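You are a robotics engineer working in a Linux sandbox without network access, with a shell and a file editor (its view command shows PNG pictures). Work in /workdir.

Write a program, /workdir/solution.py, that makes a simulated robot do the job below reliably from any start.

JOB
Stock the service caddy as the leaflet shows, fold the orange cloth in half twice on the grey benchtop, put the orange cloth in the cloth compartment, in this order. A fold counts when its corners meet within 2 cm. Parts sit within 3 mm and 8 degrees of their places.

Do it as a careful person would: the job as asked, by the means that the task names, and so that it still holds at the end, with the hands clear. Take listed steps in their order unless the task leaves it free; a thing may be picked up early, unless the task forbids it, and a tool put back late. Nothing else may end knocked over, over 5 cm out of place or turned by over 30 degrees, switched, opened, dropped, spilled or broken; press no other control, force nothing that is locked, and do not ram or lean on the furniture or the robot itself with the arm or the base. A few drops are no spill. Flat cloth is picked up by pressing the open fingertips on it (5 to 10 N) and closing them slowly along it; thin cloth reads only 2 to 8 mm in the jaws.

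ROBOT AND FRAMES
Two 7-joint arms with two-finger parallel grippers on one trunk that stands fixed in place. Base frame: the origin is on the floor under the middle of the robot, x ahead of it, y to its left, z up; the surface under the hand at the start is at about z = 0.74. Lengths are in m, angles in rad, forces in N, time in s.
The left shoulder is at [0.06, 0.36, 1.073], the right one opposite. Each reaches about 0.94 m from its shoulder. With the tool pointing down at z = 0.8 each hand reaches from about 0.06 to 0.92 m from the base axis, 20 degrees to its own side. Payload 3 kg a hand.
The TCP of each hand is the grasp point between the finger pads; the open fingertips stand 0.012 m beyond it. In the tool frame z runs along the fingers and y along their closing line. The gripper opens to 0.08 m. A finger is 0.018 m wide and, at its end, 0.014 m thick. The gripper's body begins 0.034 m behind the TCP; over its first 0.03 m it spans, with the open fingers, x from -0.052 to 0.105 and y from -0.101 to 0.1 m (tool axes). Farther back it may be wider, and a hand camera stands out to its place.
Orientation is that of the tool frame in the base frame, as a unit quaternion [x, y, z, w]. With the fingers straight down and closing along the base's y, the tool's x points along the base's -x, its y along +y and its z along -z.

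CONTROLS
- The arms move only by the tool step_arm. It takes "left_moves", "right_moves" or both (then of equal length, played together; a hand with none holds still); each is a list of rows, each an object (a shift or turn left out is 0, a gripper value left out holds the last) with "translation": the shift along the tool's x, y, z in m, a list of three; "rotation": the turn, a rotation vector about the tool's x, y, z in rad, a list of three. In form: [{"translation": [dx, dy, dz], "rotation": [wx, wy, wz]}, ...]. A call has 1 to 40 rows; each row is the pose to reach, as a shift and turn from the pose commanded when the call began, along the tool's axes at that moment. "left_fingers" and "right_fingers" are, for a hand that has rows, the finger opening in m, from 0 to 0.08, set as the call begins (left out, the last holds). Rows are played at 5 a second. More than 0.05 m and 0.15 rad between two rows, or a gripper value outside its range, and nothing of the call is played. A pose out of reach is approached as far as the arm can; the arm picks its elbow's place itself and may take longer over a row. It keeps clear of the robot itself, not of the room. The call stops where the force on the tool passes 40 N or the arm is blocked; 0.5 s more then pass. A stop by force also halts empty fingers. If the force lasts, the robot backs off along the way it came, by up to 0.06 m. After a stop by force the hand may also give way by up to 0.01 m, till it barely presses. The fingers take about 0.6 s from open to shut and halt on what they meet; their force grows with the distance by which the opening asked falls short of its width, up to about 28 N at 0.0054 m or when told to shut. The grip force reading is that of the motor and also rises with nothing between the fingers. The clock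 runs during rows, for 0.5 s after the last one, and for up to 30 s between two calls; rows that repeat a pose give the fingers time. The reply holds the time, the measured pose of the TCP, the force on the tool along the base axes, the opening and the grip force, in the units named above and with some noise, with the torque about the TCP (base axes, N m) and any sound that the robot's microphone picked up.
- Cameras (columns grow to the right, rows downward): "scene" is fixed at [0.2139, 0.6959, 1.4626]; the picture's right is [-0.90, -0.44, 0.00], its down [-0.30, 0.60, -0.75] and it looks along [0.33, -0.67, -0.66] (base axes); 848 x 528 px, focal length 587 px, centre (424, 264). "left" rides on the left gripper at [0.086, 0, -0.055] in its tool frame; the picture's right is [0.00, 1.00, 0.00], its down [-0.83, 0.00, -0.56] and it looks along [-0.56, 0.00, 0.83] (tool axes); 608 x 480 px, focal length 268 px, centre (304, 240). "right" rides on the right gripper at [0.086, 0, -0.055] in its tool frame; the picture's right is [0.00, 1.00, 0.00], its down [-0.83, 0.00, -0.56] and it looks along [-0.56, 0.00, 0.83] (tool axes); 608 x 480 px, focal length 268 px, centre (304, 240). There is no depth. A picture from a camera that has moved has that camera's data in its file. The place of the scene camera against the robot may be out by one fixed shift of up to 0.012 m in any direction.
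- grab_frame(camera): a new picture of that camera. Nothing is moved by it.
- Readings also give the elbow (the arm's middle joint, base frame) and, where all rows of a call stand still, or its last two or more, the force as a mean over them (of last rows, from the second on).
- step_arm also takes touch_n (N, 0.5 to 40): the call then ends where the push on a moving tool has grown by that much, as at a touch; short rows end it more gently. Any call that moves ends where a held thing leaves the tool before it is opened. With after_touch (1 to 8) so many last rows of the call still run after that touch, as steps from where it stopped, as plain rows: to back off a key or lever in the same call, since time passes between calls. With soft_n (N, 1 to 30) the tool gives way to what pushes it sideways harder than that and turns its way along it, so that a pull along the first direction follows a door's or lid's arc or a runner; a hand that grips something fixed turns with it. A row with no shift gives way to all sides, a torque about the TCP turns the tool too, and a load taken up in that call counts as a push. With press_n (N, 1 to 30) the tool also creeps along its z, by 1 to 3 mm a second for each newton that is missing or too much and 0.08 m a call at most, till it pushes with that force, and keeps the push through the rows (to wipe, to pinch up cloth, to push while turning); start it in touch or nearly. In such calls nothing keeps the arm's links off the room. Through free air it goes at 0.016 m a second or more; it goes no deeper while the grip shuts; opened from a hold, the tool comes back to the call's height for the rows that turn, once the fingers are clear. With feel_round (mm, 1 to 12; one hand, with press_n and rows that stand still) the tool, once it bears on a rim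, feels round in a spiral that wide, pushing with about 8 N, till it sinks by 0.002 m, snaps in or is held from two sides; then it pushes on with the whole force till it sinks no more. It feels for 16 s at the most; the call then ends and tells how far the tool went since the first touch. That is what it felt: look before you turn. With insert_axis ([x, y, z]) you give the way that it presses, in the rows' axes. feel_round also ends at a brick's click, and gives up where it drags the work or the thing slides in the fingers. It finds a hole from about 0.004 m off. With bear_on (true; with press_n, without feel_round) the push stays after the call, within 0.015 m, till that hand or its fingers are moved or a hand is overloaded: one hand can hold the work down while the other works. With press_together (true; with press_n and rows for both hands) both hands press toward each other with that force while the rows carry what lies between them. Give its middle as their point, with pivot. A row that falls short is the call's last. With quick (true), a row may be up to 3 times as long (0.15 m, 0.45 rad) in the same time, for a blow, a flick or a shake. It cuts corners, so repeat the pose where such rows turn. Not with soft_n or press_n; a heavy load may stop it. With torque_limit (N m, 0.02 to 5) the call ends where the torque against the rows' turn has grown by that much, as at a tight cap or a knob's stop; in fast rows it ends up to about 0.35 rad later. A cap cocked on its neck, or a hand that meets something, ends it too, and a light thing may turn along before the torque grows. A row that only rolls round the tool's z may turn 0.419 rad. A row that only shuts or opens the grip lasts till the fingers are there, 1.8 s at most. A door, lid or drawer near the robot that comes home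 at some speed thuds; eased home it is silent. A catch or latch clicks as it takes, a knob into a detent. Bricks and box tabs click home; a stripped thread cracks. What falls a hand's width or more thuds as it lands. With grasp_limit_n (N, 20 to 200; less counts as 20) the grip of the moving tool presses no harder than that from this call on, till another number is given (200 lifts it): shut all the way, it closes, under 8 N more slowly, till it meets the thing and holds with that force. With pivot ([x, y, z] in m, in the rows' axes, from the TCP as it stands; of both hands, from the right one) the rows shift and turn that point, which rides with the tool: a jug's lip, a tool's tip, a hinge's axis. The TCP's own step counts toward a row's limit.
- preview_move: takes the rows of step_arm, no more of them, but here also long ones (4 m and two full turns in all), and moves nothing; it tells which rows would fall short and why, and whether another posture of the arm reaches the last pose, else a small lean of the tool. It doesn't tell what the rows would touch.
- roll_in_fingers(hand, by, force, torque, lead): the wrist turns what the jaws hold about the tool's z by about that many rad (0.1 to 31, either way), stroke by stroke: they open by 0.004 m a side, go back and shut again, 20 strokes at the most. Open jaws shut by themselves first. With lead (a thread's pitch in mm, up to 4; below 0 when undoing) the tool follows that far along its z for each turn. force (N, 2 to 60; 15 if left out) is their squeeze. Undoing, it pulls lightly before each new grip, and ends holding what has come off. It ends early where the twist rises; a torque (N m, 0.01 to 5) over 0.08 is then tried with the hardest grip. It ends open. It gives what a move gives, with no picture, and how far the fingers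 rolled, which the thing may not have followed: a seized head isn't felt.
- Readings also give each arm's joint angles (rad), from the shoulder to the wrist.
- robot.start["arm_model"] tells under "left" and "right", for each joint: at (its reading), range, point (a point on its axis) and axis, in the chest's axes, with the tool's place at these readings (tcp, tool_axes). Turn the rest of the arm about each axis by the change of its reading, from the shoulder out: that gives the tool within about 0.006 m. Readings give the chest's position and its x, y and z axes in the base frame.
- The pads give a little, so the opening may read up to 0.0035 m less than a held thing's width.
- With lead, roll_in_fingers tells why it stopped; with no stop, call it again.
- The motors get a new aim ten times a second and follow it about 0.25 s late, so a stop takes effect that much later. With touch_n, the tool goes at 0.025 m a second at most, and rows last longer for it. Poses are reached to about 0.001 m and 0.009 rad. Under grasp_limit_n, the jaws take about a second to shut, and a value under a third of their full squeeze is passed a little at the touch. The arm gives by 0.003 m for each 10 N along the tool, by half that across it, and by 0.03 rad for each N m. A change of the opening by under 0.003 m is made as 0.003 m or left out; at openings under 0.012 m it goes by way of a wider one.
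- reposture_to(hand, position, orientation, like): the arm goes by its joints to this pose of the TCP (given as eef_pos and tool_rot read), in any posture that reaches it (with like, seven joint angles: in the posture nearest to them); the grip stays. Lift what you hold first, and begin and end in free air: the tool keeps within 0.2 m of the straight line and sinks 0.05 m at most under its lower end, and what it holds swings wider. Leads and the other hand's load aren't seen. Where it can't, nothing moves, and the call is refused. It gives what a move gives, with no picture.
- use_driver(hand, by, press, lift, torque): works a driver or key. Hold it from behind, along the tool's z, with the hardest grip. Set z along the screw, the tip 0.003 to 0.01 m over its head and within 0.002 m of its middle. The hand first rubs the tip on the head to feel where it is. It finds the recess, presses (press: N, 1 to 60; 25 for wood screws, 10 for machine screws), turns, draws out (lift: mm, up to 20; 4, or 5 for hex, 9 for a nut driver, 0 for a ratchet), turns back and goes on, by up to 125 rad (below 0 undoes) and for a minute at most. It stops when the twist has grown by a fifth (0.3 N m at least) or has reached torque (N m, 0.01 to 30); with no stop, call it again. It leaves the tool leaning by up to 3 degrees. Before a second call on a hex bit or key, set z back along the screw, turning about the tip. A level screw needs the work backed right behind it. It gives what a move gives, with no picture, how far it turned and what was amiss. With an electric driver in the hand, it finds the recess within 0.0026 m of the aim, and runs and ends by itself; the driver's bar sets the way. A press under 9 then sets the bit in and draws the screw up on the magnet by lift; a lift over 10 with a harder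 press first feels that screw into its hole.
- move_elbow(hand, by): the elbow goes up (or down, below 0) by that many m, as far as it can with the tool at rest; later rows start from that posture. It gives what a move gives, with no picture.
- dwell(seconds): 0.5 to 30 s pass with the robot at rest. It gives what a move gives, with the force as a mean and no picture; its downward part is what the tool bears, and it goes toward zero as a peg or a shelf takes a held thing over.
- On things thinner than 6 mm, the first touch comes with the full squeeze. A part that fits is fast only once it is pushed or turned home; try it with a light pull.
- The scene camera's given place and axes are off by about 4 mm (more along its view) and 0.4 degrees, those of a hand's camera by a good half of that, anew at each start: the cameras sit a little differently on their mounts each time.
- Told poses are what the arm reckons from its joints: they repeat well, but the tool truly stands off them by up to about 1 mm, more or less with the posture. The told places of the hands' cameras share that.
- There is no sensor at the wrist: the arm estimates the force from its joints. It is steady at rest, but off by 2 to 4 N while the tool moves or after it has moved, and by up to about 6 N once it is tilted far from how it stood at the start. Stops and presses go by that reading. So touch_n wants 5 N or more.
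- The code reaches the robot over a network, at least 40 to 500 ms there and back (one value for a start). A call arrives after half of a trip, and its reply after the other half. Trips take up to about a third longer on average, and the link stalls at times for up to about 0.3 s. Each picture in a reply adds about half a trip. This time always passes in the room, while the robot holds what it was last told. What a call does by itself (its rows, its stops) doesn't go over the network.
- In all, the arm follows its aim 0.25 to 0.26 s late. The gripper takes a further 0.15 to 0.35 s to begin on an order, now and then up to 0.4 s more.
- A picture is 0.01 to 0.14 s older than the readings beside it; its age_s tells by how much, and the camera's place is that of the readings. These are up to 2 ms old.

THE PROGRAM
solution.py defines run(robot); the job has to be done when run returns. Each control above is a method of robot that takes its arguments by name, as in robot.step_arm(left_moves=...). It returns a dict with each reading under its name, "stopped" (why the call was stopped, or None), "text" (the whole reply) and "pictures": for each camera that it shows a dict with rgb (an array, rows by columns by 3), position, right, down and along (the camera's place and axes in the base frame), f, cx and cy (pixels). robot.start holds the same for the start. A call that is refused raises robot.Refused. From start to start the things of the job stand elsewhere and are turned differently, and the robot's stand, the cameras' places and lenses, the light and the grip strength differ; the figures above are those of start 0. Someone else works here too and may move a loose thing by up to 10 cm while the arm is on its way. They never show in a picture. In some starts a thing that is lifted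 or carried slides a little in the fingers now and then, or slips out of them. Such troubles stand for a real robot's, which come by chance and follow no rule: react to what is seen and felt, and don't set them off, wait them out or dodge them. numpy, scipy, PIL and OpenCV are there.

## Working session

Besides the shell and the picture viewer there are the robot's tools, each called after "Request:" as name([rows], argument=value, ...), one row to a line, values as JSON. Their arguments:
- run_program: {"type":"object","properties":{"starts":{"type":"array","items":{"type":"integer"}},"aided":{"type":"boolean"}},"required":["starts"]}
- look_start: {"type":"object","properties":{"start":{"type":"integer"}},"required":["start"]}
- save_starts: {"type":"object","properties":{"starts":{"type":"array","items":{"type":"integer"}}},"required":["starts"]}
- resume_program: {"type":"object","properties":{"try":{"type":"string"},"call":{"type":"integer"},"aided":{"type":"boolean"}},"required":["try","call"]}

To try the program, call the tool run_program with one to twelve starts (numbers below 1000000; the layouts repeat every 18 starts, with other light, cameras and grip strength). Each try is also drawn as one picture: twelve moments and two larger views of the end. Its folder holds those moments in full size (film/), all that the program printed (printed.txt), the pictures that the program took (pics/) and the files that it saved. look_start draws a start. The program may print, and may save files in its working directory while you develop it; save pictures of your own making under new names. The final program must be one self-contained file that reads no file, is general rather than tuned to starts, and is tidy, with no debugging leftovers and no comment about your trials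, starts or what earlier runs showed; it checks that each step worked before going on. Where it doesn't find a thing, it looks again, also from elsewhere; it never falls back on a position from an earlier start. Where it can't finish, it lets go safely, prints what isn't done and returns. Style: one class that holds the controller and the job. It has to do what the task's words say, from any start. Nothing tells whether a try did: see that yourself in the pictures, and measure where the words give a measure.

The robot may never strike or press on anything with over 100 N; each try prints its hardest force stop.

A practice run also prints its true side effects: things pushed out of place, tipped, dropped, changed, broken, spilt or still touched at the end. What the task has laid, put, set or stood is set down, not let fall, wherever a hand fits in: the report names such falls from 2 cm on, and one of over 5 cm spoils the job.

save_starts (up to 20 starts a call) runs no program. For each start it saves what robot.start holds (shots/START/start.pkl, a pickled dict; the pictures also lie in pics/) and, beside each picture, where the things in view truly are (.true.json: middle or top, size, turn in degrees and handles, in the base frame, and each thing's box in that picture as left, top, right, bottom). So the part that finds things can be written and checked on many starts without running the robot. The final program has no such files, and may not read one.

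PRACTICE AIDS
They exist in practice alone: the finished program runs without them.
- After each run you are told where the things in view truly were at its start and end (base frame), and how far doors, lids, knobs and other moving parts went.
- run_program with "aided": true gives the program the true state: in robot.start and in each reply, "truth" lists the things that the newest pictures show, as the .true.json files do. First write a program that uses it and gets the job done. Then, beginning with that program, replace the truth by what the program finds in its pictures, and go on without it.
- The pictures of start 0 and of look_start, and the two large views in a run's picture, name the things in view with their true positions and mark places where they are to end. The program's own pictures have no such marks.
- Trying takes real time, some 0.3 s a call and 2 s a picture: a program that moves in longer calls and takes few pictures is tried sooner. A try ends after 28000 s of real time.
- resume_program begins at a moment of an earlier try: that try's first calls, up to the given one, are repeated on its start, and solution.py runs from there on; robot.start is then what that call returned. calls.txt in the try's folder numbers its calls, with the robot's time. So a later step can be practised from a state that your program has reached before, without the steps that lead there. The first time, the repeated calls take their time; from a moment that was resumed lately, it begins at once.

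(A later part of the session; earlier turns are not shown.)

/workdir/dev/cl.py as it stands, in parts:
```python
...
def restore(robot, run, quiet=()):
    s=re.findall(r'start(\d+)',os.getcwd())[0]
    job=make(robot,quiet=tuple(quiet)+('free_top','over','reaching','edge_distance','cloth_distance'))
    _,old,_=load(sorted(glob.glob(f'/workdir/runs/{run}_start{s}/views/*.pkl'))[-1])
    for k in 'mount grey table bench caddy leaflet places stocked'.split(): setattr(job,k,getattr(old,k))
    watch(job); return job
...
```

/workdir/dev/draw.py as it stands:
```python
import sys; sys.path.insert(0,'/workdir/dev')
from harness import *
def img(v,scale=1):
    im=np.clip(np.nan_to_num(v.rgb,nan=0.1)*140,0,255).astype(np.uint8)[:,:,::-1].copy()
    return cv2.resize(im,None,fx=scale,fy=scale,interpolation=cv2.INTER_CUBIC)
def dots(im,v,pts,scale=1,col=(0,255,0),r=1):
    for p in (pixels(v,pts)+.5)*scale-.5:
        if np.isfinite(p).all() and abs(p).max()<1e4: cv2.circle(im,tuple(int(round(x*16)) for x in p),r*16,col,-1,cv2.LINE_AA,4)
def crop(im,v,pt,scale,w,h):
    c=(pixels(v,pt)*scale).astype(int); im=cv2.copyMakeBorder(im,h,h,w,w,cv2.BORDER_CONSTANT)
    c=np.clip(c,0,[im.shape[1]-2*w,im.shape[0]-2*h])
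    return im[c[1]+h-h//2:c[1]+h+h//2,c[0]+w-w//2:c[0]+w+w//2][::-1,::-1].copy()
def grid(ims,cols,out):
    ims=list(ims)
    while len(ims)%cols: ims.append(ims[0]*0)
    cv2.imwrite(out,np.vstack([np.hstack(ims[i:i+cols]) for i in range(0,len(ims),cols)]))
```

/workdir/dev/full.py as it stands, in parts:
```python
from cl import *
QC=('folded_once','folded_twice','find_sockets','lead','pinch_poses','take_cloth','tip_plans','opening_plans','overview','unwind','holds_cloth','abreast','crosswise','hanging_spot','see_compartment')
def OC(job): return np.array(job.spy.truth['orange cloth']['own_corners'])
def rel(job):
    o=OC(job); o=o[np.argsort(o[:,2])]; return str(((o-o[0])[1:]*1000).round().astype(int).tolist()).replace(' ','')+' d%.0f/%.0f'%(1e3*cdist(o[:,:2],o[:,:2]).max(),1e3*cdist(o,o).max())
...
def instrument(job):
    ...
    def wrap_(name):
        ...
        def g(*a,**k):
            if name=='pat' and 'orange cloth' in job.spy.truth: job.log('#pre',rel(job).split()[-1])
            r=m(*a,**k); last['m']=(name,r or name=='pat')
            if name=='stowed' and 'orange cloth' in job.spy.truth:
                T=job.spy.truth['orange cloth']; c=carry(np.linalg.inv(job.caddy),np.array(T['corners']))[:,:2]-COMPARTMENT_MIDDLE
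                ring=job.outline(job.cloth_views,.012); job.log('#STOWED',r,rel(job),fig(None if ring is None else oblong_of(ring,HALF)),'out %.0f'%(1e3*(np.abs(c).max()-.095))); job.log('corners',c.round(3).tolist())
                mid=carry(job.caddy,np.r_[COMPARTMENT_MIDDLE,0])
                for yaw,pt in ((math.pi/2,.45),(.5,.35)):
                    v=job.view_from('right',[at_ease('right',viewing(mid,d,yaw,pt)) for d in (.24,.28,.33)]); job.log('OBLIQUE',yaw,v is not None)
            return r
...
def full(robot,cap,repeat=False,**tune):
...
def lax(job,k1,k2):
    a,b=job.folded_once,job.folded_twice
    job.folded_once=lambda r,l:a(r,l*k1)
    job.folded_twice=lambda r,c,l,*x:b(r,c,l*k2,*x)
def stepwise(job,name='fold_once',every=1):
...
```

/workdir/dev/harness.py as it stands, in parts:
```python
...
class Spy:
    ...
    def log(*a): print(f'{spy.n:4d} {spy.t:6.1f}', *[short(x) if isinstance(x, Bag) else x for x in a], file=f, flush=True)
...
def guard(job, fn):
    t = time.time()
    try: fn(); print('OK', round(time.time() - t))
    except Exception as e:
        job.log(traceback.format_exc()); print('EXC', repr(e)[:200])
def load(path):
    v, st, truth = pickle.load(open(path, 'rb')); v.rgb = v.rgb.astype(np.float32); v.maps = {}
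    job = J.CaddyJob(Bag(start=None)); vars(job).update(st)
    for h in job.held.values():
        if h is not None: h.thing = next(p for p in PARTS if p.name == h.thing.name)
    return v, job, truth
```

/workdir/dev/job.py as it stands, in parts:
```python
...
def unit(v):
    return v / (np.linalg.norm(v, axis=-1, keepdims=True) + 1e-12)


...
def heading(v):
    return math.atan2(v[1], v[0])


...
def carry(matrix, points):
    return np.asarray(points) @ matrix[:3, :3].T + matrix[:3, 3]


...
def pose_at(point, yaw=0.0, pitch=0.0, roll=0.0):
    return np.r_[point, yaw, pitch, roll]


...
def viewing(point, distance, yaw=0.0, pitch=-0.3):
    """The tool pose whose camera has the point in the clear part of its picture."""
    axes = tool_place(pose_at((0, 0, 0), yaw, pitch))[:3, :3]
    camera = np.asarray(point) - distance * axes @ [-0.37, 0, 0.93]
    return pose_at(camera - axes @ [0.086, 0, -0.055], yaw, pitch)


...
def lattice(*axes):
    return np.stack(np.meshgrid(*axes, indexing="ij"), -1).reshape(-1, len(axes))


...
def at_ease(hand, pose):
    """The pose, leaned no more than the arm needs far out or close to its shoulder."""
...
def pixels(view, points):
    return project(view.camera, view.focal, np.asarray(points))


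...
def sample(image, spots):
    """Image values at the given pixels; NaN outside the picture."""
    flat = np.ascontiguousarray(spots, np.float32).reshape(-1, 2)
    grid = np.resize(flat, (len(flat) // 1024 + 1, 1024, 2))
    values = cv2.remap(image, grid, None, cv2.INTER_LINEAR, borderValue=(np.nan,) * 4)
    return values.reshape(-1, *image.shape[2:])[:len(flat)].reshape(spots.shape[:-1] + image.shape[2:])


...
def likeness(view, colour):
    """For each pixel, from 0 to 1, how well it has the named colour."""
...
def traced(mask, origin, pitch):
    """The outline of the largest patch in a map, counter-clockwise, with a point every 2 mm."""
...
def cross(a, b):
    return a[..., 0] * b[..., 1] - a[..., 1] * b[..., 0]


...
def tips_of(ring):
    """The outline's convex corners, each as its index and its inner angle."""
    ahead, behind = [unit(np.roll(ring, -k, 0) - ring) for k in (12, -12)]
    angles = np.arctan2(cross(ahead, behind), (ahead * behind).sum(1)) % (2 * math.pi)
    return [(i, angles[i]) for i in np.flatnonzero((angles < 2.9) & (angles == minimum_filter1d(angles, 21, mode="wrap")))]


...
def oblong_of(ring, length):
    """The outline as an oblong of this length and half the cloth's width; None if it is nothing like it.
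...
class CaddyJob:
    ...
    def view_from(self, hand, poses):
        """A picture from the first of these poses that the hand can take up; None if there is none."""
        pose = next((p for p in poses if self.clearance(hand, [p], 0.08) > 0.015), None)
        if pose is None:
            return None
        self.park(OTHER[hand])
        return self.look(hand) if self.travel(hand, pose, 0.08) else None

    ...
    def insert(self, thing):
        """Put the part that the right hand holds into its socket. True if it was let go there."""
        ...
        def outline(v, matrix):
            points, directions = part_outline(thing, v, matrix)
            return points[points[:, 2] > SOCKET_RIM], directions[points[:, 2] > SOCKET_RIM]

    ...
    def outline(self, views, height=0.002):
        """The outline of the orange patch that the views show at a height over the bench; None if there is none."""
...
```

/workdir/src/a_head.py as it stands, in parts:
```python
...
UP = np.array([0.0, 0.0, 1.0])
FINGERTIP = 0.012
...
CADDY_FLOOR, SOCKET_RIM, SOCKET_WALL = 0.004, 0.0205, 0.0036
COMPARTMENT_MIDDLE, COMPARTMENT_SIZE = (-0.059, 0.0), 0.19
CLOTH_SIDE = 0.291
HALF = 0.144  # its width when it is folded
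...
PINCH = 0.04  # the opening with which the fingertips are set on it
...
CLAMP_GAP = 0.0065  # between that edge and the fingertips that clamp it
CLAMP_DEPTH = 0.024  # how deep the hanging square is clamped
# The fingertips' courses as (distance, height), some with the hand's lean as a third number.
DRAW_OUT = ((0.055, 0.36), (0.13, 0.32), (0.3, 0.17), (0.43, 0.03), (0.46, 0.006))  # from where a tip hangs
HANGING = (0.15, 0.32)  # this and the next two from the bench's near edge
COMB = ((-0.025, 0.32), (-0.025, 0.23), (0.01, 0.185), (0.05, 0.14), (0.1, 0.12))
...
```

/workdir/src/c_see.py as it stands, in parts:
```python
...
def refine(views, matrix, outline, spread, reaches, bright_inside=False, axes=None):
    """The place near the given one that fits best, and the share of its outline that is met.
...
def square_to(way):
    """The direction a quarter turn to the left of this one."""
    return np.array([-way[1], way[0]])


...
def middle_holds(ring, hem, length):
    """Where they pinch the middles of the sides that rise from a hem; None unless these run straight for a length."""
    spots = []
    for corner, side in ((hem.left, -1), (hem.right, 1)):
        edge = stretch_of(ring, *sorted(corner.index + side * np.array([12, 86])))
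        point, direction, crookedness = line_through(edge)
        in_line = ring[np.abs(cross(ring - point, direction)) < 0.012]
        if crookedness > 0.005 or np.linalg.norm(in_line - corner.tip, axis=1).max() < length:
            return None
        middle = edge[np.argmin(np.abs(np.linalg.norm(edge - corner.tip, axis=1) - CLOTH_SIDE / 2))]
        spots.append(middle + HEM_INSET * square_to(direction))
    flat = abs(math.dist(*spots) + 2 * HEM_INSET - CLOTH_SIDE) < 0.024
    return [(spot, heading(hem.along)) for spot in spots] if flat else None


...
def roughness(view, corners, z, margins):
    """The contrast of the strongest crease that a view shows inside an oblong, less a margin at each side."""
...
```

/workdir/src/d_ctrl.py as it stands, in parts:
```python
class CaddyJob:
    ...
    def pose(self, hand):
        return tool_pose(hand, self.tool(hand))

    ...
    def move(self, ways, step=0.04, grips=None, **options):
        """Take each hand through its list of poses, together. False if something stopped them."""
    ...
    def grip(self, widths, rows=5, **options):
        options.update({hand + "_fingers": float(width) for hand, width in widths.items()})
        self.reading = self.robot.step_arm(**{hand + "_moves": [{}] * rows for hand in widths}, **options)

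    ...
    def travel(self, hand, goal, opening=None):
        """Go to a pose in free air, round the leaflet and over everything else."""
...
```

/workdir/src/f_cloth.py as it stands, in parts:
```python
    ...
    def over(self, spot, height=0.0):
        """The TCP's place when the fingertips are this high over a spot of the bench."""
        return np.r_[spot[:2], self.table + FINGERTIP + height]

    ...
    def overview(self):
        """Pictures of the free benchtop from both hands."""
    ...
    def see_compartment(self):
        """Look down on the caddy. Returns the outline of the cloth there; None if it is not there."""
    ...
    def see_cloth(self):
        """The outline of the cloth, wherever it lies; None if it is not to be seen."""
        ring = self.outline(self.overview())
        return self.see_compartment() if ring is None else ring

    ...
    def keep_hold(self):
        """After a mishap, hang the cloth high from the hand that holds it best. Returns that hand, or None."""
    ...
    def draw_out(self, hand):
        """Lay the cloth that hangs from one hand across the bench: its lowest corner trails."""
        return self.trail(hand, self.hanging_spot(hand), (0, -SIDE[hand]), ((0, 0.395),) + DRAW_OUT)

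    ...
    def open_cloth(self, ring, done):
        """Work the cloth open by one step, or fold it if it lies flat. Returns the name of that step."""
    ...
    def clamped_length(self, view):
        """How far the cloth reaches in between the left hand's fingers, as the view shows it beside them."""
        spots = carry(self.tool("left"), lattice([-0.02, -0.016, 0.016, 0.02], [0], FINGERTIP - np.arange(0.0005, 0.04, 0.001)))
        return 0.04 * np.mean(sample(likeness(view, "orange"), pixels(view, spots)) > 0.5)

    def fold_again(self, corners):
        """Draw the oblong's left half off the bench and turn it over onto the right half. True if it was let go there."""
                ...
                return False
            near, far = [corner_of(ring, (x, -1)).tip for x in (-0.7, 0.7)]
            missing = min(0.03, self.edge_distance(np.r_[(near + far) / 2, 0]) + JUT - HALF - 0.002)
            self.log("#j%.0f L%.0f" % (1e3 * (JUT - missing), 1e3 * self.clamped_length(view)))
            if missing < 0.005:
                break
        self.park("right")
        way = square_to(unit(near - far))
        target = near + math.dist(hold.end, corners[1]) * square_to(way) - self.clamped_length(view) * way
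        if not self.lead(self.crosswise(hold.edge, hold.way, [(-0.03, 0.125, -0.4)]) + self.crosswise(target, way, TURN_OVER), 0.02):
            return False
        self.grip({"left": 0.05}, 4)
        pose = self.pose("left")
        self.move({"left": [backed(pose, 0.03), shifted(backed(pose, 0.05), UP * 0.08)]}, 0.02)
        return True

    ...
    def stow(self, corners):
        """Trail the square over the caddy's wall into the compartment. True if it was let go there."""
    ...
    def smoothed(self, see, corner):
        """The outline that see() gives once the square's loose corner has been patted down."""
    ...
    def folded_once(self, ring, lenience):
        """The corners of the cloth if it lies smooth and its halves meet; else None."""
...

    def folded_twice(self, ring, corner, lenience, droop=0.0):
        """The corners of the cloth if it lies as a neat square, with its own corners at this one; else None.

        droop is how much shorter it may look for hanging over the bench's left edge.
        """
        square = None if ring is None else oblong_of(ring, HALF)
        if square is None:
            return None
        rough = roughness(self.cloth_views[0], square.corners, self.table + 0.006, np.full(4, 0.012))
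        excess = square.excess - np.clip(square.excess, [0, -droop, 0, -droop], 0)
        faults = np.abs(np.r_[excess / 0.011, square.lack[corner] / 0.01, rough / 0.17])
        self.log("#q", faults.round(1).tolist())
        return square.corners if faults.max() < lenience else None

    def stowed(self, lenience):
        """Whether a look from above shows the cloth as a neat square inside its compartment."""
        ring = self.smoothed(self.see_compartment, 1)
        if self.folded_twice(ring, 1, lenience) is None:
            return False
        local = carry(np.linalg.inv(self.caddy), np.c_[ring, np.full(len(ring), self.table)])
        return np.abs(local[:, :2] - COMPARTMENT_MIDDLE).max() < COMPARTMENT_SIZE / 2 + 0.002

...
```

View /tmp/a.png

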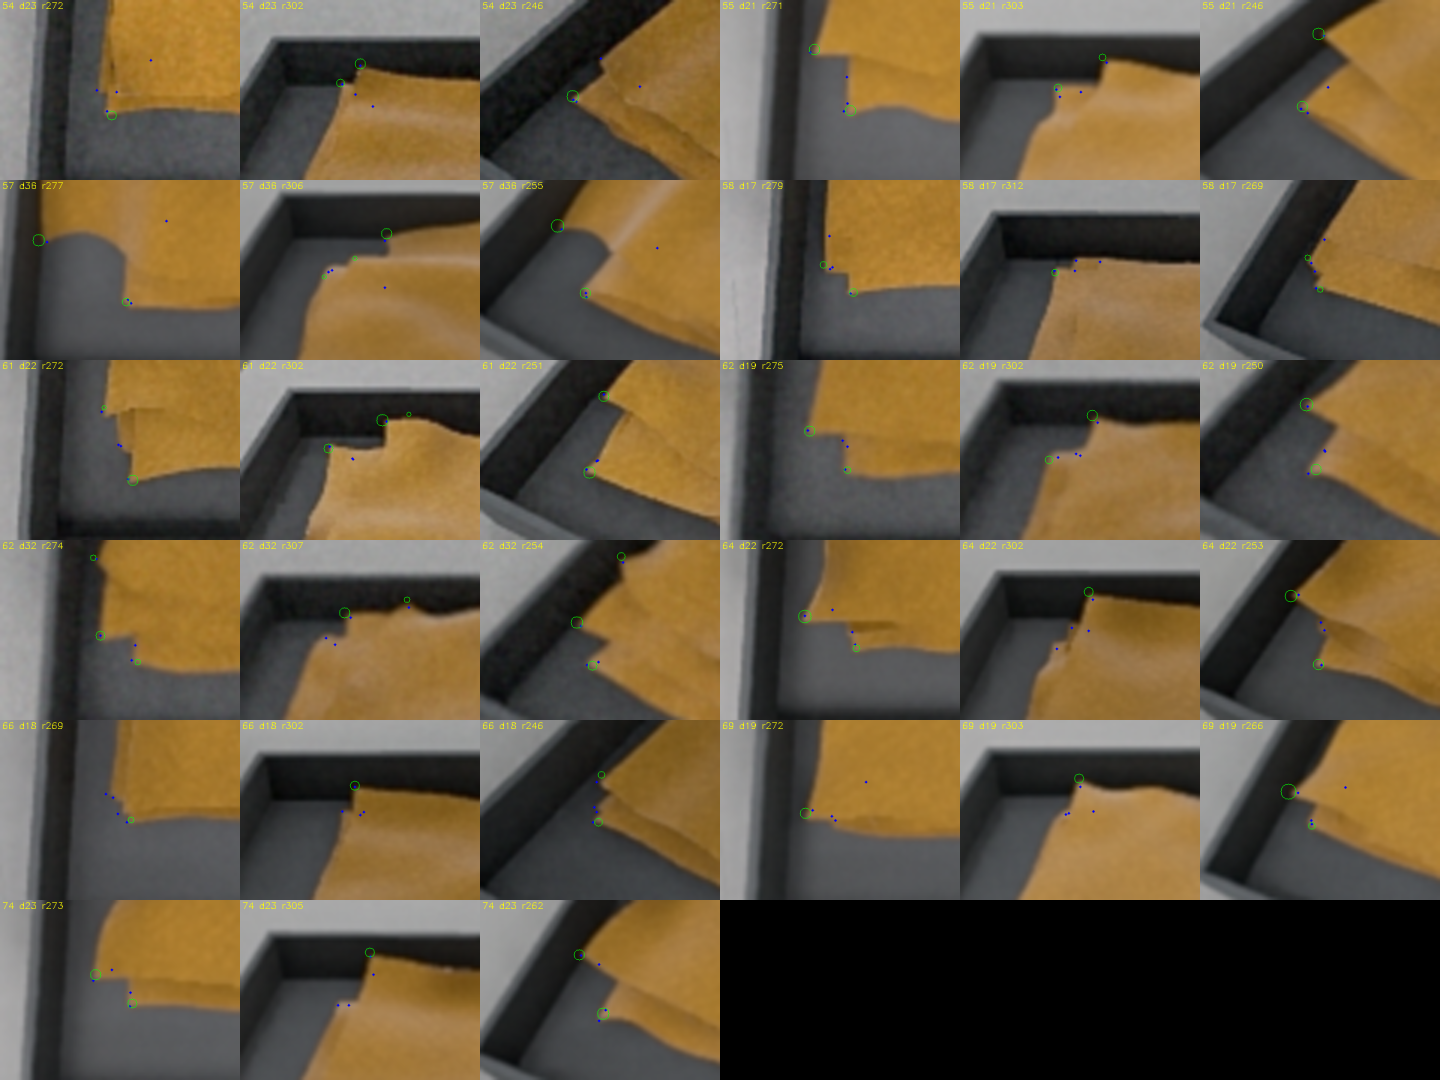

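```bash
cd /workdir; cat > dev/v13.py <<'EOF'
import sys; sys.path.insert(0,'/workdir/dev')
from draw import *
import glob,re
Z=4
def tips_seen(view, around,lim=2.4):
    sight=unit(around-view.camera[:3,3]); across=unit(np.cross(sight,view.camera[:3,1])); axes=np.array([across,np.cross(sight,across)])
    marks=np.arange(-0.06,0.06,0.0004)
    mask=sample(likeness(view,'orange'),pixels(view,around+lattice(marks,marks)@axes)).reshape(len(marks),-1)>0.5
    ring=traced(mask,marks[0]*Z,0.0004*Z)
    if ring is None: return np.zeros((0,3))
    return np.array([around+ring[i]/Z@axes for i,a in tips_of(ring) if a<lim and np.linalg.norm(ring[i]/Z)<0.035]).reshape(-1,3)
for run in sorted(sum([glob.glob('/workdir/runs/'+g) for g in sys.argv[1:]],[])):
    L=open(run+'/log.txt').read().splitlines()
    for k,l in enumerate(L):
        if '#STOWED' not in l: continue
        ns=[int(l.split()[0])]+[int(m.split()[0]) for m in L[k:k+14] if ' OBLIQUE ' in m and 'True' in m]
        if not all(os.path.exists(f'{run}/views/{n:04d}.pkl') for n in ns): continue
        V=[load(f'{run}/views/{n:04d}.pkl') for n in ns]; job=V[0][1]; o=np.array(V[0][2]['orange cloth']['own_corners'])
        ring=job.outline([V[0][0]],.012); sq=None if ring is None else oblong_of(ring,HALF)
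        if sq is None: print(run[-2:],'nosquare d%.0f'%(1e3*cdist(o,o).max())); continue
        c=np.r_[sq.corners[1],job.table+.014]
        T=[tips_seen(v,c) for v,_,_ in V]
        sp=[1e3*cdist(t,t).max() if len(t) else -1 for t in T]
        # triangulate
        pts=[]
        for (i,a),(j,b) in itertools.combinations(enumerate(T),2):
            e,f=V[i][0].camera[:3,3],V[j][0].camera[:3,3]
            for p,q in itertools.product(a,b):
                d,g=unit(p-e),unit(q-f); s=np.linalg.lstsq(np.c_[d,-g],f-e,rcond=None)[0]; A,B=e+s[0]*d,f+s[1]*g
                m=(A+B)/2
                if math.dist(A,B)<.003 and .001<m[2]-job.table<.04: pts.append((m,math.dist(A,B),i,j))
        print(run[-2:],l.split()[3],'d%.0f/%.1f'%(1e3*cdist(o[:,:2],o[:,:2]).max(),1e3*cdist(o,o).max()),np.round(sp,1),'| true z',np.round(1e3*(np.sort(o[:,2])-job.table)),[(i,j,round(1e3*(m[2]-job.table)),round(1e3*x,1),round(1e3*cdist([m],o).min())) for m,x,i,j in pts])
EOF
python3 dev/v13.py '063*'
```

```text
54 True d20/23.3 [ 0.  10.1  0. ] | true z [ 4.  9. 12. 23.] [(0, 1, 14, 0.3, 3), (0, 2, 15, 0.6, 3), (1, 2, 14, 0.6, 2)]
55 nosquare d199
55 False d20/21.3 [20.  19.7 20. ] | true z [ 6.  8.  9. 16.] [(0, 1, 11, 0.5, 4), (0, 1, 19, 2.5, 3), (0, 2, 35, 1.8, 27), (0, 2, 11, 1.3, 3), (0, 2, 17, 2.7, 1), (1, 2, 10, 0.5, 1), (1, 2, 18, 0.6, 3)]
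57 False d36/35.5 [ 0.   0.  23.5] | true z [4. 5. 6. 6.] [(0, 1, 6, 0.6, 3), (0, 2, 5, 0.0, 2), (1, 2, 6, 0.7, 2)]
58 True d17/17.5 [11.4  0.  10.5] | true z [4. 8. 8. 9.] [(0, 1, 8, 0.1, 1), (0, 2, 23, 2.5, 16), (0, 2, 8, 0.0, 1), (0, 2, 10, 0.3, 2), (1, 2, 8, 0.1, 1)]
61 True d21/22.0 [21.2 22.1 22.2] | true z [ 5.  6. 14. 21.] [(0, 1, 15, 0.1, 1), (0, 1, 22, 2.3, 1), (0, 2, 15, 0.1, 1), (0, 2, 20, 1.0, 1), (1, 2, 15, 0.1, 1), (1, 2, 23, 0.1, 2)]
62 False d16/19.0 [15.6 22.8 18.7] | true z [ 4.  4.  6. 14.] [(0, 1, 18, 2.8, 4), (0, 2, 5, 1.6, 2), (0, 2, 30, 2.8, 22), (0, 2, 15, 0.7, 0), (1, 2, 8, 2.7, 7), (1, 2, 19, 0.9, 5)]
62 False d31/32.3 [32.4 23.8 32.3] | true z [ 4.  7. 11. 15.] [(0, 1, 14, 2.7, 2), (0, 1, 19, 2.1, 3), (0, 2, 9, 0.2, 3), (0, 2, 13, 1.4, 1), (0, 2, 17, 0.7, 2), (1, 2, 15, 0.8, 4), (1, 2, 19, 0.1, 4)]
64 True d16/22.2 [16.9  0.  22.4] | true z [ 6. 10. 16. 21.] [(0, 1, 25, 1.5, 4), (0, 2, 8, 0.4, 2), (0, 2, 22, 2.0, 1), (1, 2, 24, 0.9, 3)]
66 True d10/18.4 [ 0.   0.  11.6] | true z [ 5.  5. 10. 21.] [(0, 1, 24, 1.7, 6), (0, 2, 26, 1.2, 7), (0, 2, 11, 0.5, 3), (1, 2, 22, 1.0, 3)]
69 True d17/18.8 [ 0.   0.  13.1] | true z [ 5.  5. 13. 15.] [(0, 1, 18, 0.7, 3), (0, 2, 16, 0.9, 2), (1, 2, 17, 0.9, 3)]
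74 True d14/22.8 [13.7  0.  19.6] | true z [ 5.  5. 17. 23.] [(0, 1, 25, 2.2, 3), (0, 2, 7, 0.4, 3), (0, 2, 21, 1.8, 2), (1, 2, 24, 1.2, 2)]
```

```bash
cd /workdir; for s in 54 57 58 61 62 64 66 69 74 55; do echo "== $s"; grep -h "#F1\|#F2\|#STOWED\|#q" runs/063_start$s/log.txt | sed 's/^ *[0-9]* *//; s/ c[0-9,]*//' | awk '/#F1/{f=$0; q=""; next} /#q/{q=q" "$0; next} /#F2/{g=$0; ff=f; qq=q; q=""; next} /#STOWED/{print ff, qq; print g, q; print $0}' | sed 's/[0-9.]* #q//g; s/, /,/g; s/0\././g' | cut -c1-170; done
```

```text
== 54
789.1 #F1 [[-3,12,5],[6,10,11]] e1,-1,-1,-10 l5,7,4,3   [.2,.1,.4,.5,.8]
851.8 #F2 [[3,7,7],[7,-2,8],[12,8,17]] d14/22 e2,-2,1,0 l2,2,0,3   [.2,.0,.0,.0,.0,.6]  [.3,.1,.0,.0,.3,.3]
926.2 #STOWED True [[10,-17,5],[-3,-6,8],[6,-12,19]] d20/23 e4,1,-0,0 l3,3,4,2 out -7
== 57
1725.9 #F1 [[4,-4,19],[-7,-10,6]] e-0,-1,2,-7 l3,3,10,2   [.0,.3,1.1,.3,1.1]
1785.1 #F2 [[16,2,2],[5,-10,6],[-1,-1,16]] d17/22 e5,2,4,1 l2,1,8,1   [.5,.1,.4,.1,.8,.5]  [.7,2.9,.7,.6,1.6,1.2]
1859.8 #STOWED False [[6,-35,1],[-15,-25,2],[-16,-26,2]] d36/36 e7,32,-8,7 l8,16,6,5 out 6
== 58
626.4 #F1 [[0,3,3],[0,5,7]] e1,-2,1,-14 l3,12,6,1   [.1,.1,.7,.1,.7]
685.2 #F2 [[1,4,4],[-1,-2,7],[-1,6,8]] d8/10 e2,-12,0,-3 l4,3,2,3   [.2,.0,.0,.0,.2,.2]  [.4,.2,.2,.1,.5,.3]
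756.5 #STOWED True [[-6,-7,4],[10,0,4],[1,-1,5]] d17/17 e4,2,-2,1 l3,5,3,3 out -7
== 61
1545.7 #F1 [[0,5,5],[-3,15,2]] e1,0,2,-6 l1,4,7,3   [.1,.3,.8,.6,.9]
1616.4 #F2 [[-3,8,2],[3,-1,7],[4,10,17]] d11/20 e3,5,1,0 l3,3,4,3   [.3,.5,.1,.0,.4,.4]  [.5,.4,.1,.2,.9,.5]
1697.7 #STOWED True [[0,-1,1],[-6,-6,9],[14,0,16]] d21/22 e6,5,-1,2 l2,9,2,2 out -17
== 62
1409.0 #F1 [[3,-2,13],[2,4,0]] e-1,1,1,-5 l5,4,8,3   [.1,.1,.9,.4,.9]
1474.1 #F2 [[3,3,0],[4,5,4],[3,6,11]] d7/13 e6,1,1,-2 l1,3,3,2   [.5,.1,.1,.0,.3,.3]  [.7,.6,.4,.2,1.0,.2]
1555.5 #STOWED False [[8,1,0],[7,-1,2],[14,8,10]] d16/19 e8,7,-4,2 l4,10,3,1 out -14
1969.4 #F1 [[-7,20,4],[-3,6,3]] e1,-5,-1,-7 l5,6,7,3   [.1,.2,.7,.2,.8]
2031.8 #F2 [[-4,2,2],[1,1,9],[5,21,16]] d22/27 e3,-5,-1,-0 l2,4,3,1   [.3,.0,.1,.0,.3,.4]  [.7,1.2,.3,.2,1.1,.3]
2107.0 #STOWED False [[-3,0,3],[5,8,7],[27,9,11]] d31/32 e8,13,-3,2 l0,11,2,2 out -6
== 64
1786.2 #F1 [[7,-3,4],[-1,-5,1]] e1,-2,-1,-5 l1,6,4,3   [.1,.1,.4,.1,.4]
185.6 #F2 [[-1,-4,1],[6,0,14],[4,0,17]] d8/17 e8,-6,-3,-4 l4,4,1,2   [.7,.0,.3,.0,.1,.7]  [.8,.7,.2,.2,.8,.3]
1926.3 #STOWED True [[11,6,4],[7,-2,10],[13,10,15]] d16/22 e9,7,-3,3 l3,8,3,2 out -11
== 66
897.9 #F1 [[1,6,12],[2,4,1]] e0,-2,-1,-7 l2,5,5,1   [.0,.2,.6,.3,1.0]
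961.4 #F2 [[2,3,1],[4,-1,5],[8,3,19]] d9/21 e4,-3,-5,1 l3,1,1,2   [.4,.0,.4,.1,.1,1.0]  [.5,.4,.6,.1,.5,.3]
104.1 #STOWED True [[1,2,0],[-5,-6,5],[1,-7,16]] d10/18 e5,4,-7,1 l3,5,2,2 out -7
== 69
564.3 #F1 [[13,-6,5],[-2,2,0]] e2,5,2,-14 l1,17,3,2   [.3,.2,.3,.1,.5]
624.1 #F2 [[-2,3,0],[16,13,8],[2,5,12]] d21/22 e5,-3,-1,-4 l3,2,1,1   [.4,.0,.1,.0,.1,.2]  [.1,.2,.1,.2,.4,.2]
695.7 #STOWED True [[-1,-1,0],[12,-12,8],[5,2,10]] d17/19 e1,3,-1,3 l2,4,1,2 out -10
== 74
621.1 #F1 [[3,-9,15],[0,6,0]] e-0,3,3,-14 l2,16,7,2   [.1,.4,.8,.3,.8]
692.0 #F2 [[0,-6,0],[4,6,13],[5,-2,15]] d13/18 e5,-1,1,-2 l2,5,2,2   [.5,.0,.1,.0,.2,.7]  [.2,.0,.3,.4,.4,.2]
778.3 #STOWED True [[-4,0,0],[10,2,12],[9,5,18]] d14/23 e2,-0,-3,4 l4,4,2,2 out -16
== 55
1064.4 #F1 [[-12,-8,19],[-7,-7,0]] e-6,-12,-0,-4 l14,9,5,3   [.9,.0,.5,.2,1.0]
1129.8 #F2 [[-2,-11,0],[-9,6,7],[-3,-8,13]] d18/20 e1,2,-0,1 l1,1,5,2   [.1,.2,.0,.0,.5,.4]
1193.3 #STOWED False [[-115,-43,4],[-139,-44,4],[20,75,7]] d199/199 none out 82
1421.2 #F1 [[-1,5,3],[3,12,3]] e1,-0,-4,-2 l2,3,4,2   [.1,.6,.4,.9,1.1]
1495.3 #F2 [[2,9,1],[1,0,2],[1,10,11]] d10/15 e3,-1,-2,-2 l2,1,3,1   [.2,.0,.2,.0,.3,.3]  [.5,1.0,.1,.2,1.2,.2]
1575.6 #STOWED False [[8,0,2],[-1,0,3],[17,8,10]] d20/21 e6,10,-1,2 l2,12,4,2 out -12
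```

```bash
cd /workdir; python3 - <<'EOF'
import re
p='src/c_see.py'; s=open(p).read()
s=s.replace("axis=1) - CLOTH_SIDE / 2))]\n        spots.append(middle","axis=1) - HALF + 0.002))]\n        spots.append(middle")
s+='''

def tip_sights(view, around):
    """The directions in which a view shows sharp tips of the cloth near a point."""
    sight, zoom = unit(around - view.camera[:3, 3]), 4
    across = unit(np.cross(sight, view.camera[:3, 1]))
    axes, marks = np.array([across, np.cross(sight, across)]), np.arange(-0.06, 0.06, 0.0004)
    shown = sample(likeness(view, "orange"), pixels(view, around + lattice(marks, marks) @ axes))
    ring = traced(shown.reshape(len(marks), -1) > 0.5, zoom * marks[0], zoom * 0.0004)
    tips = np.reshape([] if ring is None else [ring[index] / zoom for index, angle in tips_of(ring) if angle < 2.4], (-1, 2))
    return unit(around + tips[np.linalg.norm(tips, axis=1) < 0.03] @ axes - view.camera[:3, 3])


def tip_places(eyes, sights):
    """The points at which the lines of sight from three of the eyes cross, the lowest first."""
    found = []
    for (first, ones), (second, others) in itertools.combinations(zip(eyes, sights), 2):
        for one, other in itertools.product(ones, others):
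            a, b = np.linalg.lstsq(np.c_[one, -other], second - first, rcond=None)[0]
            point = (first + a * one + second + b * other) / 2
            misses = [np.linalg.norm(np.cross(point - eye, rays), axis=1).min(initial=1) for eye, rays in zip(eyes, sights)]
            if sorted(misses)[2] < 0.0015:
                found.append(point)
    return np.reshape(sorted(found, key=lambda point: point[2]), (-1, 3))


def spread(points):
    return cdist(points, points).max(initial=0)
'''
open(p,'w').write(s)
p='src/f_cloth.py'; s=open(p).read()
s=s.replace("- self.clamped_length(view) * way","- (self.clamped_length(view) - OVERSHOOT) * way")
s=s.replace("rough / 0.17","rough / 0.26")
s=s.replace('''    def stowed(self, lenience):''','''    def corner_gap(self, corners, index, floor):
        """How far apart the cloth's own corners lie at this corner of the square, by views from its side.

        The lowest of them is often hidden: it is taken to lie on the floor, under the lowest that shows.
        """
        around, side = np.r_[corners[index], floor + 0.01], heading(square_to(corners[index - 2] - corners[index]))
        views = self.cloth_views[:1]
        for turn, pitch in GLANCES:
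            poses = [at_ease("right", viewing(around, distance, side + turn, pitch)) for distance in (0.17, 0.21, 0.25, 0.3)]
            views += filter(None, [self.view_from("right", poses)])
            self.log("OBLIQUE", turn, len(views))
        eyes, sights = [view.camera[:3, 3] for view in views], [tip_sights(view, around) for view in views]
        gaps = [spread(rays) * math.dist(eye, around) for eye, rays in zip(eyes, sights)]
        tips = tip_places(eyes, sights) if len(views) > 2 else []
        if len(tips):
            gaps.append(spread(np.vstack([tips, np.r_[tips[0, :2], floor + 0.001]])))
        self.log("#g", (1e3 * np.array(gaps)).round().astype(int).tolist())
        self.log("tips", (1e3 * (np.reshape(tips, (-1, 3)) - around + UP * 0.01)).round().astype(int).tolist())
        return max(gaps)

    def stowed(self, lenience):''')
open(p,'w').write(s)
p='src/a_head.py'; s=open(p).read()
s=s.replace("CLAMP_DEPTH = 0.024  # how deep the hanging square is clamped\n","CLAMP_DEPTH = 0.024  # how deep the hanging square is clamped\nOVERSHOOT = 0.005  # by which the upper half of the second fold creeps back\nGLANCES = ((-0.65, 0.35), (-0.2, 0.45), (0.25, 0.35), (0.7, 0.45))  # turn and pitch of the looks along a corner\n")
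open(p,'w').write(s)
EOF
grep -n "HALF + 0.002" src/c_see.py; grep -n "spread" src/*.py | grep -v "^src/c_see.py:\(1[5-9]\|2[0-3]\)" | head -20; sed -n 1,82p dev/harness.py
```

```text
378:        middle = edge[np.argmin(np.abs(np.linalg.norm(edge - corner.tip, axis=1) - HALF + 0.002))]
src/c_see.py:243:    state, share = fit_edges(views, lambda s, view: (view.camera, moved(s)), outline, spread[free], reaches,
src/c_see.py:442:def spread(points):
src/d_ctrl.py:232:        spread = np.r_[0.002, 0.002, 0.003, [0.002] * 3, np.array([0.005, 0.005, 0.001, 0.02]) * (with_caddy or 1e-3)]
src/d_ctrl.py:240:            setups = [arrange(scaled * spread, view) for view in views]
src/d_ctrl.py:244:        start = least_squares(misses, np.zeros(len(spread)), loss="soft_l1").x * spread
src/d_ctrl.py:245:        state, share = fit_edges(views, arrange, socket_outline, spread, (4, 3, 2, 2), True, start)
src/e_parts.py:46:            spread = (0.002, 0.002, 0.002 * fallen, 0, 0, 0 if thing.round and not fallen else 0.25)
src/e_parts.py:51:                matrix, share = refine(views, guess, lambda v, m: part_outline(thing, v, m), spread,
src/e_parts.py:305:        spread = (0.002, 0.0005, 0.003, 0, 0.05, 0.01) if askew else (0, 0.0005, 0.003, 0, 0, 0.01)
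src/e_parts.py:306:        fits = [refine([view], guess, lambda v, m: part_outline(thing, v, m), spread, (6, 4, 2.5, 1.5), axes=tool)
src/f_cloth.py:479:        gaps = [spread(rays) * math.dist(eye, around) for eye, rays in zip(eyes, sights)]
src/f_cloth.py:482:            gaps.append(spread(np.vstack([tips, np.r_[tips[0, :2], floor + 0.001]])))
"""dev harness: logs calls, truth comparisons, and saves views"""
import sys, time, pickle, traceback, os, functools
import numpy as np
import job as J
from job import *
np.set_printoptions(precision=4, suppress=True, linewidth=200)
class Spy:
    def __init__(s, robot, log): s.r = robot; s.start = robot.start; s.Refused = robot.Refused; s.truth = {}; s.log = log; s.n = 0; s.t = 0; s.cap = 1e9; s.take(robot.start)
    def take(s, r):
        for t in r.get('truth') or []: s.truth[t['name']] = t
        s.t = r.get('t', s.t)
    def __getattr__(s, name):
        def f(**kw):
            if s.t > s.cap: raise TimeoutError('cap')
            r = getattr(s.r, name)(**kw); s.take(r); s.n += 1
            if name == 'reposture_to': s.log('  . reposture', r['stopped'])
            if name == 'step_arm':
                hs = [h for h in HANDS if h + '_moves' in kw]
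                extra = {k: (round(v, 4) if isinstance(v, float) else v) for k, v in kw.items() if 'moves' not in k}
                s.log(f"  . {len(kw[hs[0] + '_moves'])}r", *[f"{h[0]}{r[h + '_eef_pos']} w{r[h + '_grip_width']} F{r[h + '_force']}" + (f" M{r[h + '_ft_torque']} Z{(1e3 * Rotation.from_quat(r[h + '_tool_rot']).as_matrix()[2, :2]).round()}" if 'press_n' in kw or 'touch_n' in kw else '') for h in hs], *(['oc', s.truth['orange cloth']['own_corners']] if 'press_n' in kw and 'orange cloth' in s.truth else []), extra or '', ('STOP ' + r['stopped'].split('): ')[-1].replace('the force on the tool ', '')[:44]) if r['stopped'] else '', [f'{k[:30]}:{str(v)[:90]}' for k, v in r.items() if 'sound' in k or 'heard' in k or 'short' in k or 'out of reach' in k] or '')
            return r
        return f
def short(v):
    if isinstance(v, np.ndarray):
        if v.shape == (4, 4): return f"[{v[:3, 3]} yaw {np.degrees(heading(v[:2, 0])):.1f} tilt {np.degrees(np.arccos(np.clip(v[2, 2], -1, 1))):.1f}]"
        return str(v.round(4).tolist()) if v.size <= 16 else f'arr{v.shape}'
    if isinstance(v, Bag):
        if hasattr(v, 'name'): return v.name.split()[0]
        if hasattr(v, 'rgb'): return 'view'
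        return '{' + ' '.join(f'{k}={short(x)}' for k, x in vars(v).items()) + '}'
    if isinstance(v, (tuple, list)): return '(' + ', '.join(short(x) for x in v[:8]) + ')'
    if isinstance(v, dict): return '{' + ', '.join(f'{k}:{short(x)}' for k, x in v.items()) + '}'
    if isinstance(v, (float, np.floating)): return f'{v:.4f}'
    return 'fn' if callable(v) else str(v)
QUIET = set('tracks tool pose opening rows move grip near room clearance parking park look in_sight standing bench_spots hover grasps still_held setting socket run cloth_spots colour_fit guesses locate travel let_go routes doubt note hold_point onward_grasps view_from approach free_top over upward edge_distance cloth_distance on_support pinch_options aloof passable follow outline gather'.split())
def make(robot, quiet=()):
    f = open('log.txt', 'w'); t0 = time.time()
    def log(*a): print(f'{spy.n:4d} {spy.t:6.1f}', *[short(x) if isinstance(x, Bag) else x for x in a], file=f, flush=True)
    spy = Spy(robot, log); job = J.CaddyJob(spy); job.log = log; job.spy = spy
    def wrapm(name):
        m = getattr(job, name)
        def g(*a, **k):
            if name in ('stock', 'pick', 'insert', 'set_aside', 'scan'): log('>>', name, *[short(x) for x in a])
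            c = time.process_time(); r = m(*a, **k); c = time.process_time() - c
            x = ''
            th = a[0] if a and isinstance(a[0], Bag) and hasattr(a[0], 'name') else None
            if name == 'measure_held' and job.held[a[0]]:
                h = job.held[a[0]]; M = job.tool(a[0]) @ h.matrix; T = spy.truth.get(h.thing.name)
                x = f"inhand {h.matrix[:3, 3]} lean {h.matrix[0, 2]:.3f}" + (f" ERR {1000 * (carry(M, UP * h.thing.height / 2) - T['centre']).round(4)} ttilt {T['tilt']}" if T else '')
            if name in ('measure', 'inspect') and th.name in job.places:
                m_ = job.places[th.name]; T = spy.truth.get(th.name); x = short(m_) + (f" axis {m_[:3, 2].round(2)}" if lies(m_) else '')
                if T: x += f" ERR {1000 * (carry(m_, UP * th.height / 2) - T['centre']).round(4)} " + (f"ttilt {T['tilt']}" if lies(m_) or T['tilt'] > 3 else '' if th.round else f"{wrap(np.degrees(heading(m_[:2, 0])) + 90 - T['yaw'], 0, 180):.1f}")
            if name == 'seated' and th.name in spy.truth:
                T = spy.truth[th.name]; x = f"TRUE off {1000 * (T['centre'] - carry(job.socket(th, job.caddy), UP * th.height / 2)).round(4)} yaw {T['yaw']} tilt {T['tilt']}"
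            if name == 'calibrate': x = f"{1000 * job.mount[a[0]][:3, 3]} {1000 * Rotation.from_matrix(job.mount[a[0]][:3, :3]).as_rotvec()} caddy {short(job.caddy)}"
            if name == 'scan': x = {n.split()[0]: (('L' if lies(m_) else '') + str(round(1000 * np.linalg.norm(carry(m_, UP * .027)[:2] - spy.truth[n]['centre'][:2]))) if n in spy.truth else ('L' if lies(m_) else '') + str(m_[:2, 3].round(3))) for n, m_ in job.places.items() if n not in job.stocked}
            if name in ('pinch','hang','trail','uncurl','release','fold_back','stow','fold_again','smooth_corners') and 'orange cloth' in spy.truth: x = 'OC ' + str(spy.truth['orange cloth']['own_corners'])
            log(name, *[short(v) for v in a if not (isinstance(v, Bag) and hasattr(v, 'rgb'))], '->', short(r), x, f'cpu {c:.1f}' if c > 1 else '')
            return r
        setattr(job, name, g)
    for name, v in vars(J.CaddyJob).items():
        if callable(v) and not name.startswith('_') and name not in QUIET and name not in quiet: wrapm(name)
    for fn in ('refine',):
        orig = getattr(J, fn)
        def g(*a, orig=orig, **k):
            r = orig(*a, **k); os.environ.get('V') and log('    refine', short(r)); return r
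        setattr(J, fn, g)
    look = job.look
    def lk(hand):
        v = look(hand)
        os.makedirs('views', exist_ok=True)
        st = {k: x for k, x in vars(job).items() if not callable(x) and k not in ("robot", "spy", "views", "cloth_views")}
        st['reading'] = {k: x for k, x in job.reading.items() if k not in ('pictures', 'text')}
        pickle.dump((Bag(**{**vars(v), 'rgb': v.rgb.astype(np.float16)}), st, dict(spy.truth)), open(f'views/{spy.n:04d}.pkl', 'wb'))
        return v
    job.look = lk
    return job
def guard(job, fn):
    t = time.time()
    try: fn(); print('OK', round(time.time() - t))
    except Exception as e:
        job.log(traceback.format_exc()); print('EXC', repr(e)[:200])
```

```bash
cd /workdir; python3 - <<'EOF'
p='src/c_see.py'; s=open(p).read()
s=s.replace("def spread(points):","def diameter(points):")
open(p,'w').write(s)
p='src/f_cloth.py'; s=open(p).read()
s=s.replace("[spread(rays)","[diameter(rays)").replace("append(spread(np","append(diameter(np")
a=s.index("    def folded_twice("); 
new='''    def tolerance(self):
        """The share of the usual faults that a square may have: more once the job has taken very long."""
        return 1 + max(0.0, self.reading["t"] / PATIENCE - 1) / 2

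    def corner_gap(self, corners, index, floor):
        """How far apart the cloth's own corners lie at this corner of the square, by views from its side.

        The lowest of them is often hidden: it is taken to lie on the floor, under the lowest that shows.
        """
        around, side = np.r_[corners[index], floor + 0.01], heading(square_to(corners[index - 2] - corners[index]))
        views = self.cloth_views[:1]
        for turn, pitch in GLANCES:
            poses = [at_ease("right", viewing(around, distance, side + turn, pitch)) for distance in (0.17, 0.21, 0.25, 0.3)]
            views += filter(None, [self.view_from("right", poses)])
            self.log("OBLIQUE", turn, len(views))
        eyes, sights = [view.camera[:3, 3] for view in views], [tip_sights(view, around) for view in views]
        gaps = [diameter(rays) * math.dist(eye, around) for eye, rays in zip(eyes, sights)]
        tips = tip_places(eyes, sights) if len(views) > 2 else []
        if len(tips):
            gaps.append(diameter(np.vstack([tips, np.r_[tips[0, :2], floor + 0.001]])))
        self.log("#g", (1e3 * np.array(gaps)).round().astype(int).tolist())
        self.log("tips", (1e3 * (np.reshape(tips, (-1, 3)) - around + UP * 0.01)).round().astype(int).tolist())
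        return max(gaps)

    def folded_twice(self, ring, corner, floor, droop=0.0):
        """The corners of the cloth if it lies as a neat square, with its own corners together at this one; else None.

        droop is how much shorter it may look for hanging over the bench's left edge.
        """
        square = None if ring is None else oblong_of(ring, HALF)
        if square is None:
            return None
        rough = roughness(self.cloth_views[0], square.corners, floor + 0.005, np.full(4, 0.012))
        excess = square.excess - np.clip(square.excess, [0, -droop, 0, -droop], 0)
        faults = np.abs(np.r_[excess / 0.011, square.lack[corner] / 0.011, rough / 0.26])
        self.log("#q", faults.round(1).tolist())
        if faults.max() > self.tolerance():
            return None
        self.gap = self.corner_gap(square.corners, corner, floor)
        return square.corners if self.gap < CORNER_GAP * self.tolerance() else None

    def stowed(self):
        """Whether the cloth lies folded inside its compartment."""
        ring = self.smoothed(self.see_compartment, 1)
        if self.folded_twice(ring, 1, self.table + CADDY_FLOOR) is None:
            return False
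        local = carry(np.linalg.inv(self.caddy), np.c_[ring, np.full(len(ring), self.table)])
        return np.abs(local[:, :2] - COMPARTMENT_MIDDLE).max() < COMPARTMENT_SIZE / 2 + 0.002

    def pack_cloth(self, done=None):
        """Fold the cloth twice and stow it. Where a step has not come out right, the folding begins anew."""
        bench, share = refine(self.overview(), self.bench, bench_outline, (0.003, 0.003, 0, 0, 0, 0.005), (4, 2, 1.5), True)
        if share > 0.5:
            self.bench = bench
        done = done or ["stocking"]
        while self.reading["t"] < 2.5 * PATIENCE:
            ring = self.smoothed(self.see_cloth, 2) if done[-1] == "second fold" else self.see_cloth()
            if ring is None:
                raise RuntimeError("the cloth is not to be seen")
            tries = list(itertools.takewhile(lambda step: step != "second fold", done[::-1])).count("first fold")
            oblong = self.folded_once(ring, 1 + 0.08 * max(0, tries - 2)) if done[-1] == "first fold" else None
            square = self.folded_twice(ring, 2, self.table, 0.014) if done[-1] == "second fold" else None
            if oblong is not None:
                done.append("second fold" if self.fold_again(oblong) else "mishap")
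            elif square is not None:
                done.append("stowing")
                if self.stow(square) and self.stowed():
                    return
            else:
                done.append(self.open_cloth(ring, done))
            holder = self.keep_hold()
            if holder is not None:
                done.append(holder if self.draw_out(holder) else "mishap")
        raise RuntimeError("the cloth could not be folded and stowed")
'''
s=s[:a]+new
open(p,'w').write(s)
p='src/a_head.py'; s=open(p).read()
s=s.replace("GLANCES =","CORNER_GAP = 0.0195  # the most that its corners may be seen apart\nPATIENCE = 4000  # the time after which a less neat square will do\nGLANCES =")
open(p,'w').write(s)
p='dev/full.py'; s=open(p).read()
a=s.index("                mid=carry(job.caddy"); b=s.index("            return r\n        setattr(job,name,g)")
s=s[:a]+s[b:]
s=s.replace("ring=job.outline(job.cloth_views,.012)","ring=job.outline(job.cloth_views[:1],.012)")
s=s.replace("lambda r,c,l,*x:b(r,c,l*k2,*x)","b; job.tolerance=lambda:k2")
s=s.replace("QC=('folded_once',","QC=('tolerance','folded_once',")
open(p,'w').write(s)
EOF
sh dev/build.sh; grep -n "def __init__" -A14 src/d_ctrl.py; grep -n "def grip" -A14 src/d_ctrl.py; grep -n "def move" -A32 src/d_ctrl.py
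cat > solution.py <<'EOF'
import sys; sys.path.insert(0,'/workdir/dev')
from full import *
def run(robot):
    job=restore(robot,'063',QC); instrument(job); job.spy.cap=job.spy.t+520; lax(job,1.5,2.0); job.log('STOCKED')
    def nudge(by,h,press,inset=.03):
        ring=job.see_compartment(); sq=oblong_of(ring,HALF); tip=sq.corners[1]; inward=unit(sq.corners[3]-tip)
        p=lambda xy,z:at_ease('right',pose_at(job.over(xy,z),.6))
        a=tip+inset*inward; job.travel('right',p(a,.06),0.0); job.move({'right':[p(a,.025)]},.01)
        if press:
            job.move({'right':[p(a,.004)]},.004,touch_n=6); z=job.pose('right')[2]-job.table-FINGERTIP+h
        else: z=h
        job.move({'right':[p(a,z)]*2},.004); o=OC(job); job.log('#n',by,round(1e3*z,1),np.round(job.reading['right_force'][2],1),rel(job))
        job.move({'right':[p(a+np.array(by)*1e-3,z)]*2},.002)
        job.move({'right':[p(a+np.array(by)*1e-3,.06)]},.01); job.grip({'right':PINCH},3); job.see_compartment()
        job.log('#r',rel(job),(1e3*(OC(job)-o)[np.argsort(o[:,2])][:,:2]).round().astype(int).tolist())
    def go():
        job.pack_cloth(["hem"])
        nudge((-8,0),.010,0); nudge((-8,0),.002,1); nudge((8,0),0,1); nudge((0,8),.002,1); nudge((0,-8),.0,1)
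    guard(job,go)
EOF
```

```text
6:    def __init__(self, robot):
7-        self.robot = robot
8-        self.reading = robot.start
9-        self.mount = {hand: np.eye(4) for hand in HANDS}
10-        self.grey = {}
11-        self.table = BENCH_HEIGHT
12-        self.bench = self.caddy = self.leaflet = None
13-        self.places, self.last_seen, self.refuted, self.barred = {}, {}, [], []
14-        self.mishap = False
15-        self.stocked = set()
16-        self.held = {hand: None for hand in HANDS}
17-        self.heap, self.cloth_views = np.zeros((0, 3)), []
18-        self.chance = np.random.default_rng(0)
19-
20-    # ------------------------------------------------------------ moving
73:    def grip(self, widths, rows=5, **options):
74-        options.update({hand + "_fingers": float(width) for hand, width in widths.items()})
75-        self.reading = self.robot.step_arm(**{hand + "_moves": [{}] * rows for hand in widths}, **options)
76-
77-    def near(self, hand, pose, tolerance=0.004):
78-        gap = np.linalg.inv(self.tool(hand)) @ tool_place(pose)
79-        return np.linalg.norm(gap[:3, 3]) < tolerance and Rotation.from_matrix(gap[:3, :3]).magnitude() < 10 * tolerance
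80-
81-    def room(self, points, target=None):
82-        """How far each point is from the leaflet, the wall and the parts other than a target."""
83-        gaps = [leaflet_distance(self.leaflet, points), WALL - carry(np.linalg.inv(self.bench), points)[:, 0]]
84-        if target is not None:
85-            gaps.append(caddy_distance(self.caddy, points))
86-        for thing in PARTS:
87-            if thing.name in self.places and thing is not target:
47:    def move(self, ways, step=0.04, grips=None, **options):
48-        """Take each hand through its list of poses, together. False if something stopped them."""
49-        options.update({hand + "_fingers": float(width) for hand, width in (grips or {}).items()})
50-        tracks, setbacks = self.tracks(ways, step), 0
51-        while any(tracks.values()):
52-            count = 20 if any(abs(t[:40][-1][3] - t[0][3]) > 2.6 for t in tracks.values()) else 40
53-            moves = {hand + "_moves": self.rows(hand, track[:count]) for hand, track in tracks.items()}
54-            self.reading = self.robot.step_arm(**moves, **options)
55-            short = re.search(r"out of reach.*?row (\d+)", self.reading["text"])
56-            if self.reading["stopped"] or short and setbacks == 3:
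57-                return False
58-            if short:
59-                setbacks += 1
60-                for hand in tracks:
61-                    self.raise_elbow(hand)
62-                tracks = self.tracks({hand: track[int(short[1]):] or track[-1:] for hand, track in tracks.items()}, step)
63-            else:
64-                tracks = {hand: track[count:] for hand, track in tracks.items()}
65-                if any(t and np.linalg.norm((t[0] - self.pose(hand))[:3]) > 0.048 for hand, t in tracks.items()):
66-                    return False
67-        return True
68-
69-    def raise_elbow(self, hand):
70-        with contextlib.suppress(self.robot.Refused):
71-            self.reading = self.robot.move_elbow(hand=hand, by=0.2)
72-
73-    def grip(self, widths, rows=5, **options):
74-        options.update({hand + "_fingers": float(width) for hand, width in widths.items()})
75-        self.reading = self.robot.step_arm(**{hand + "_moves": [{}] * rows for hand in widths}, **options)
76-
77-    def near(self, hand, pose, tolerance=0.004):
78-        gap = np.linalg.inv(self.tool(hand)) @ tool_place(pose)
79-        return np.linalg.norm(gap[:3, 3]) < tolerance and Rotation.from_matrix(gap[:3, :3]).magnitude() < 10 * tolerance
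```

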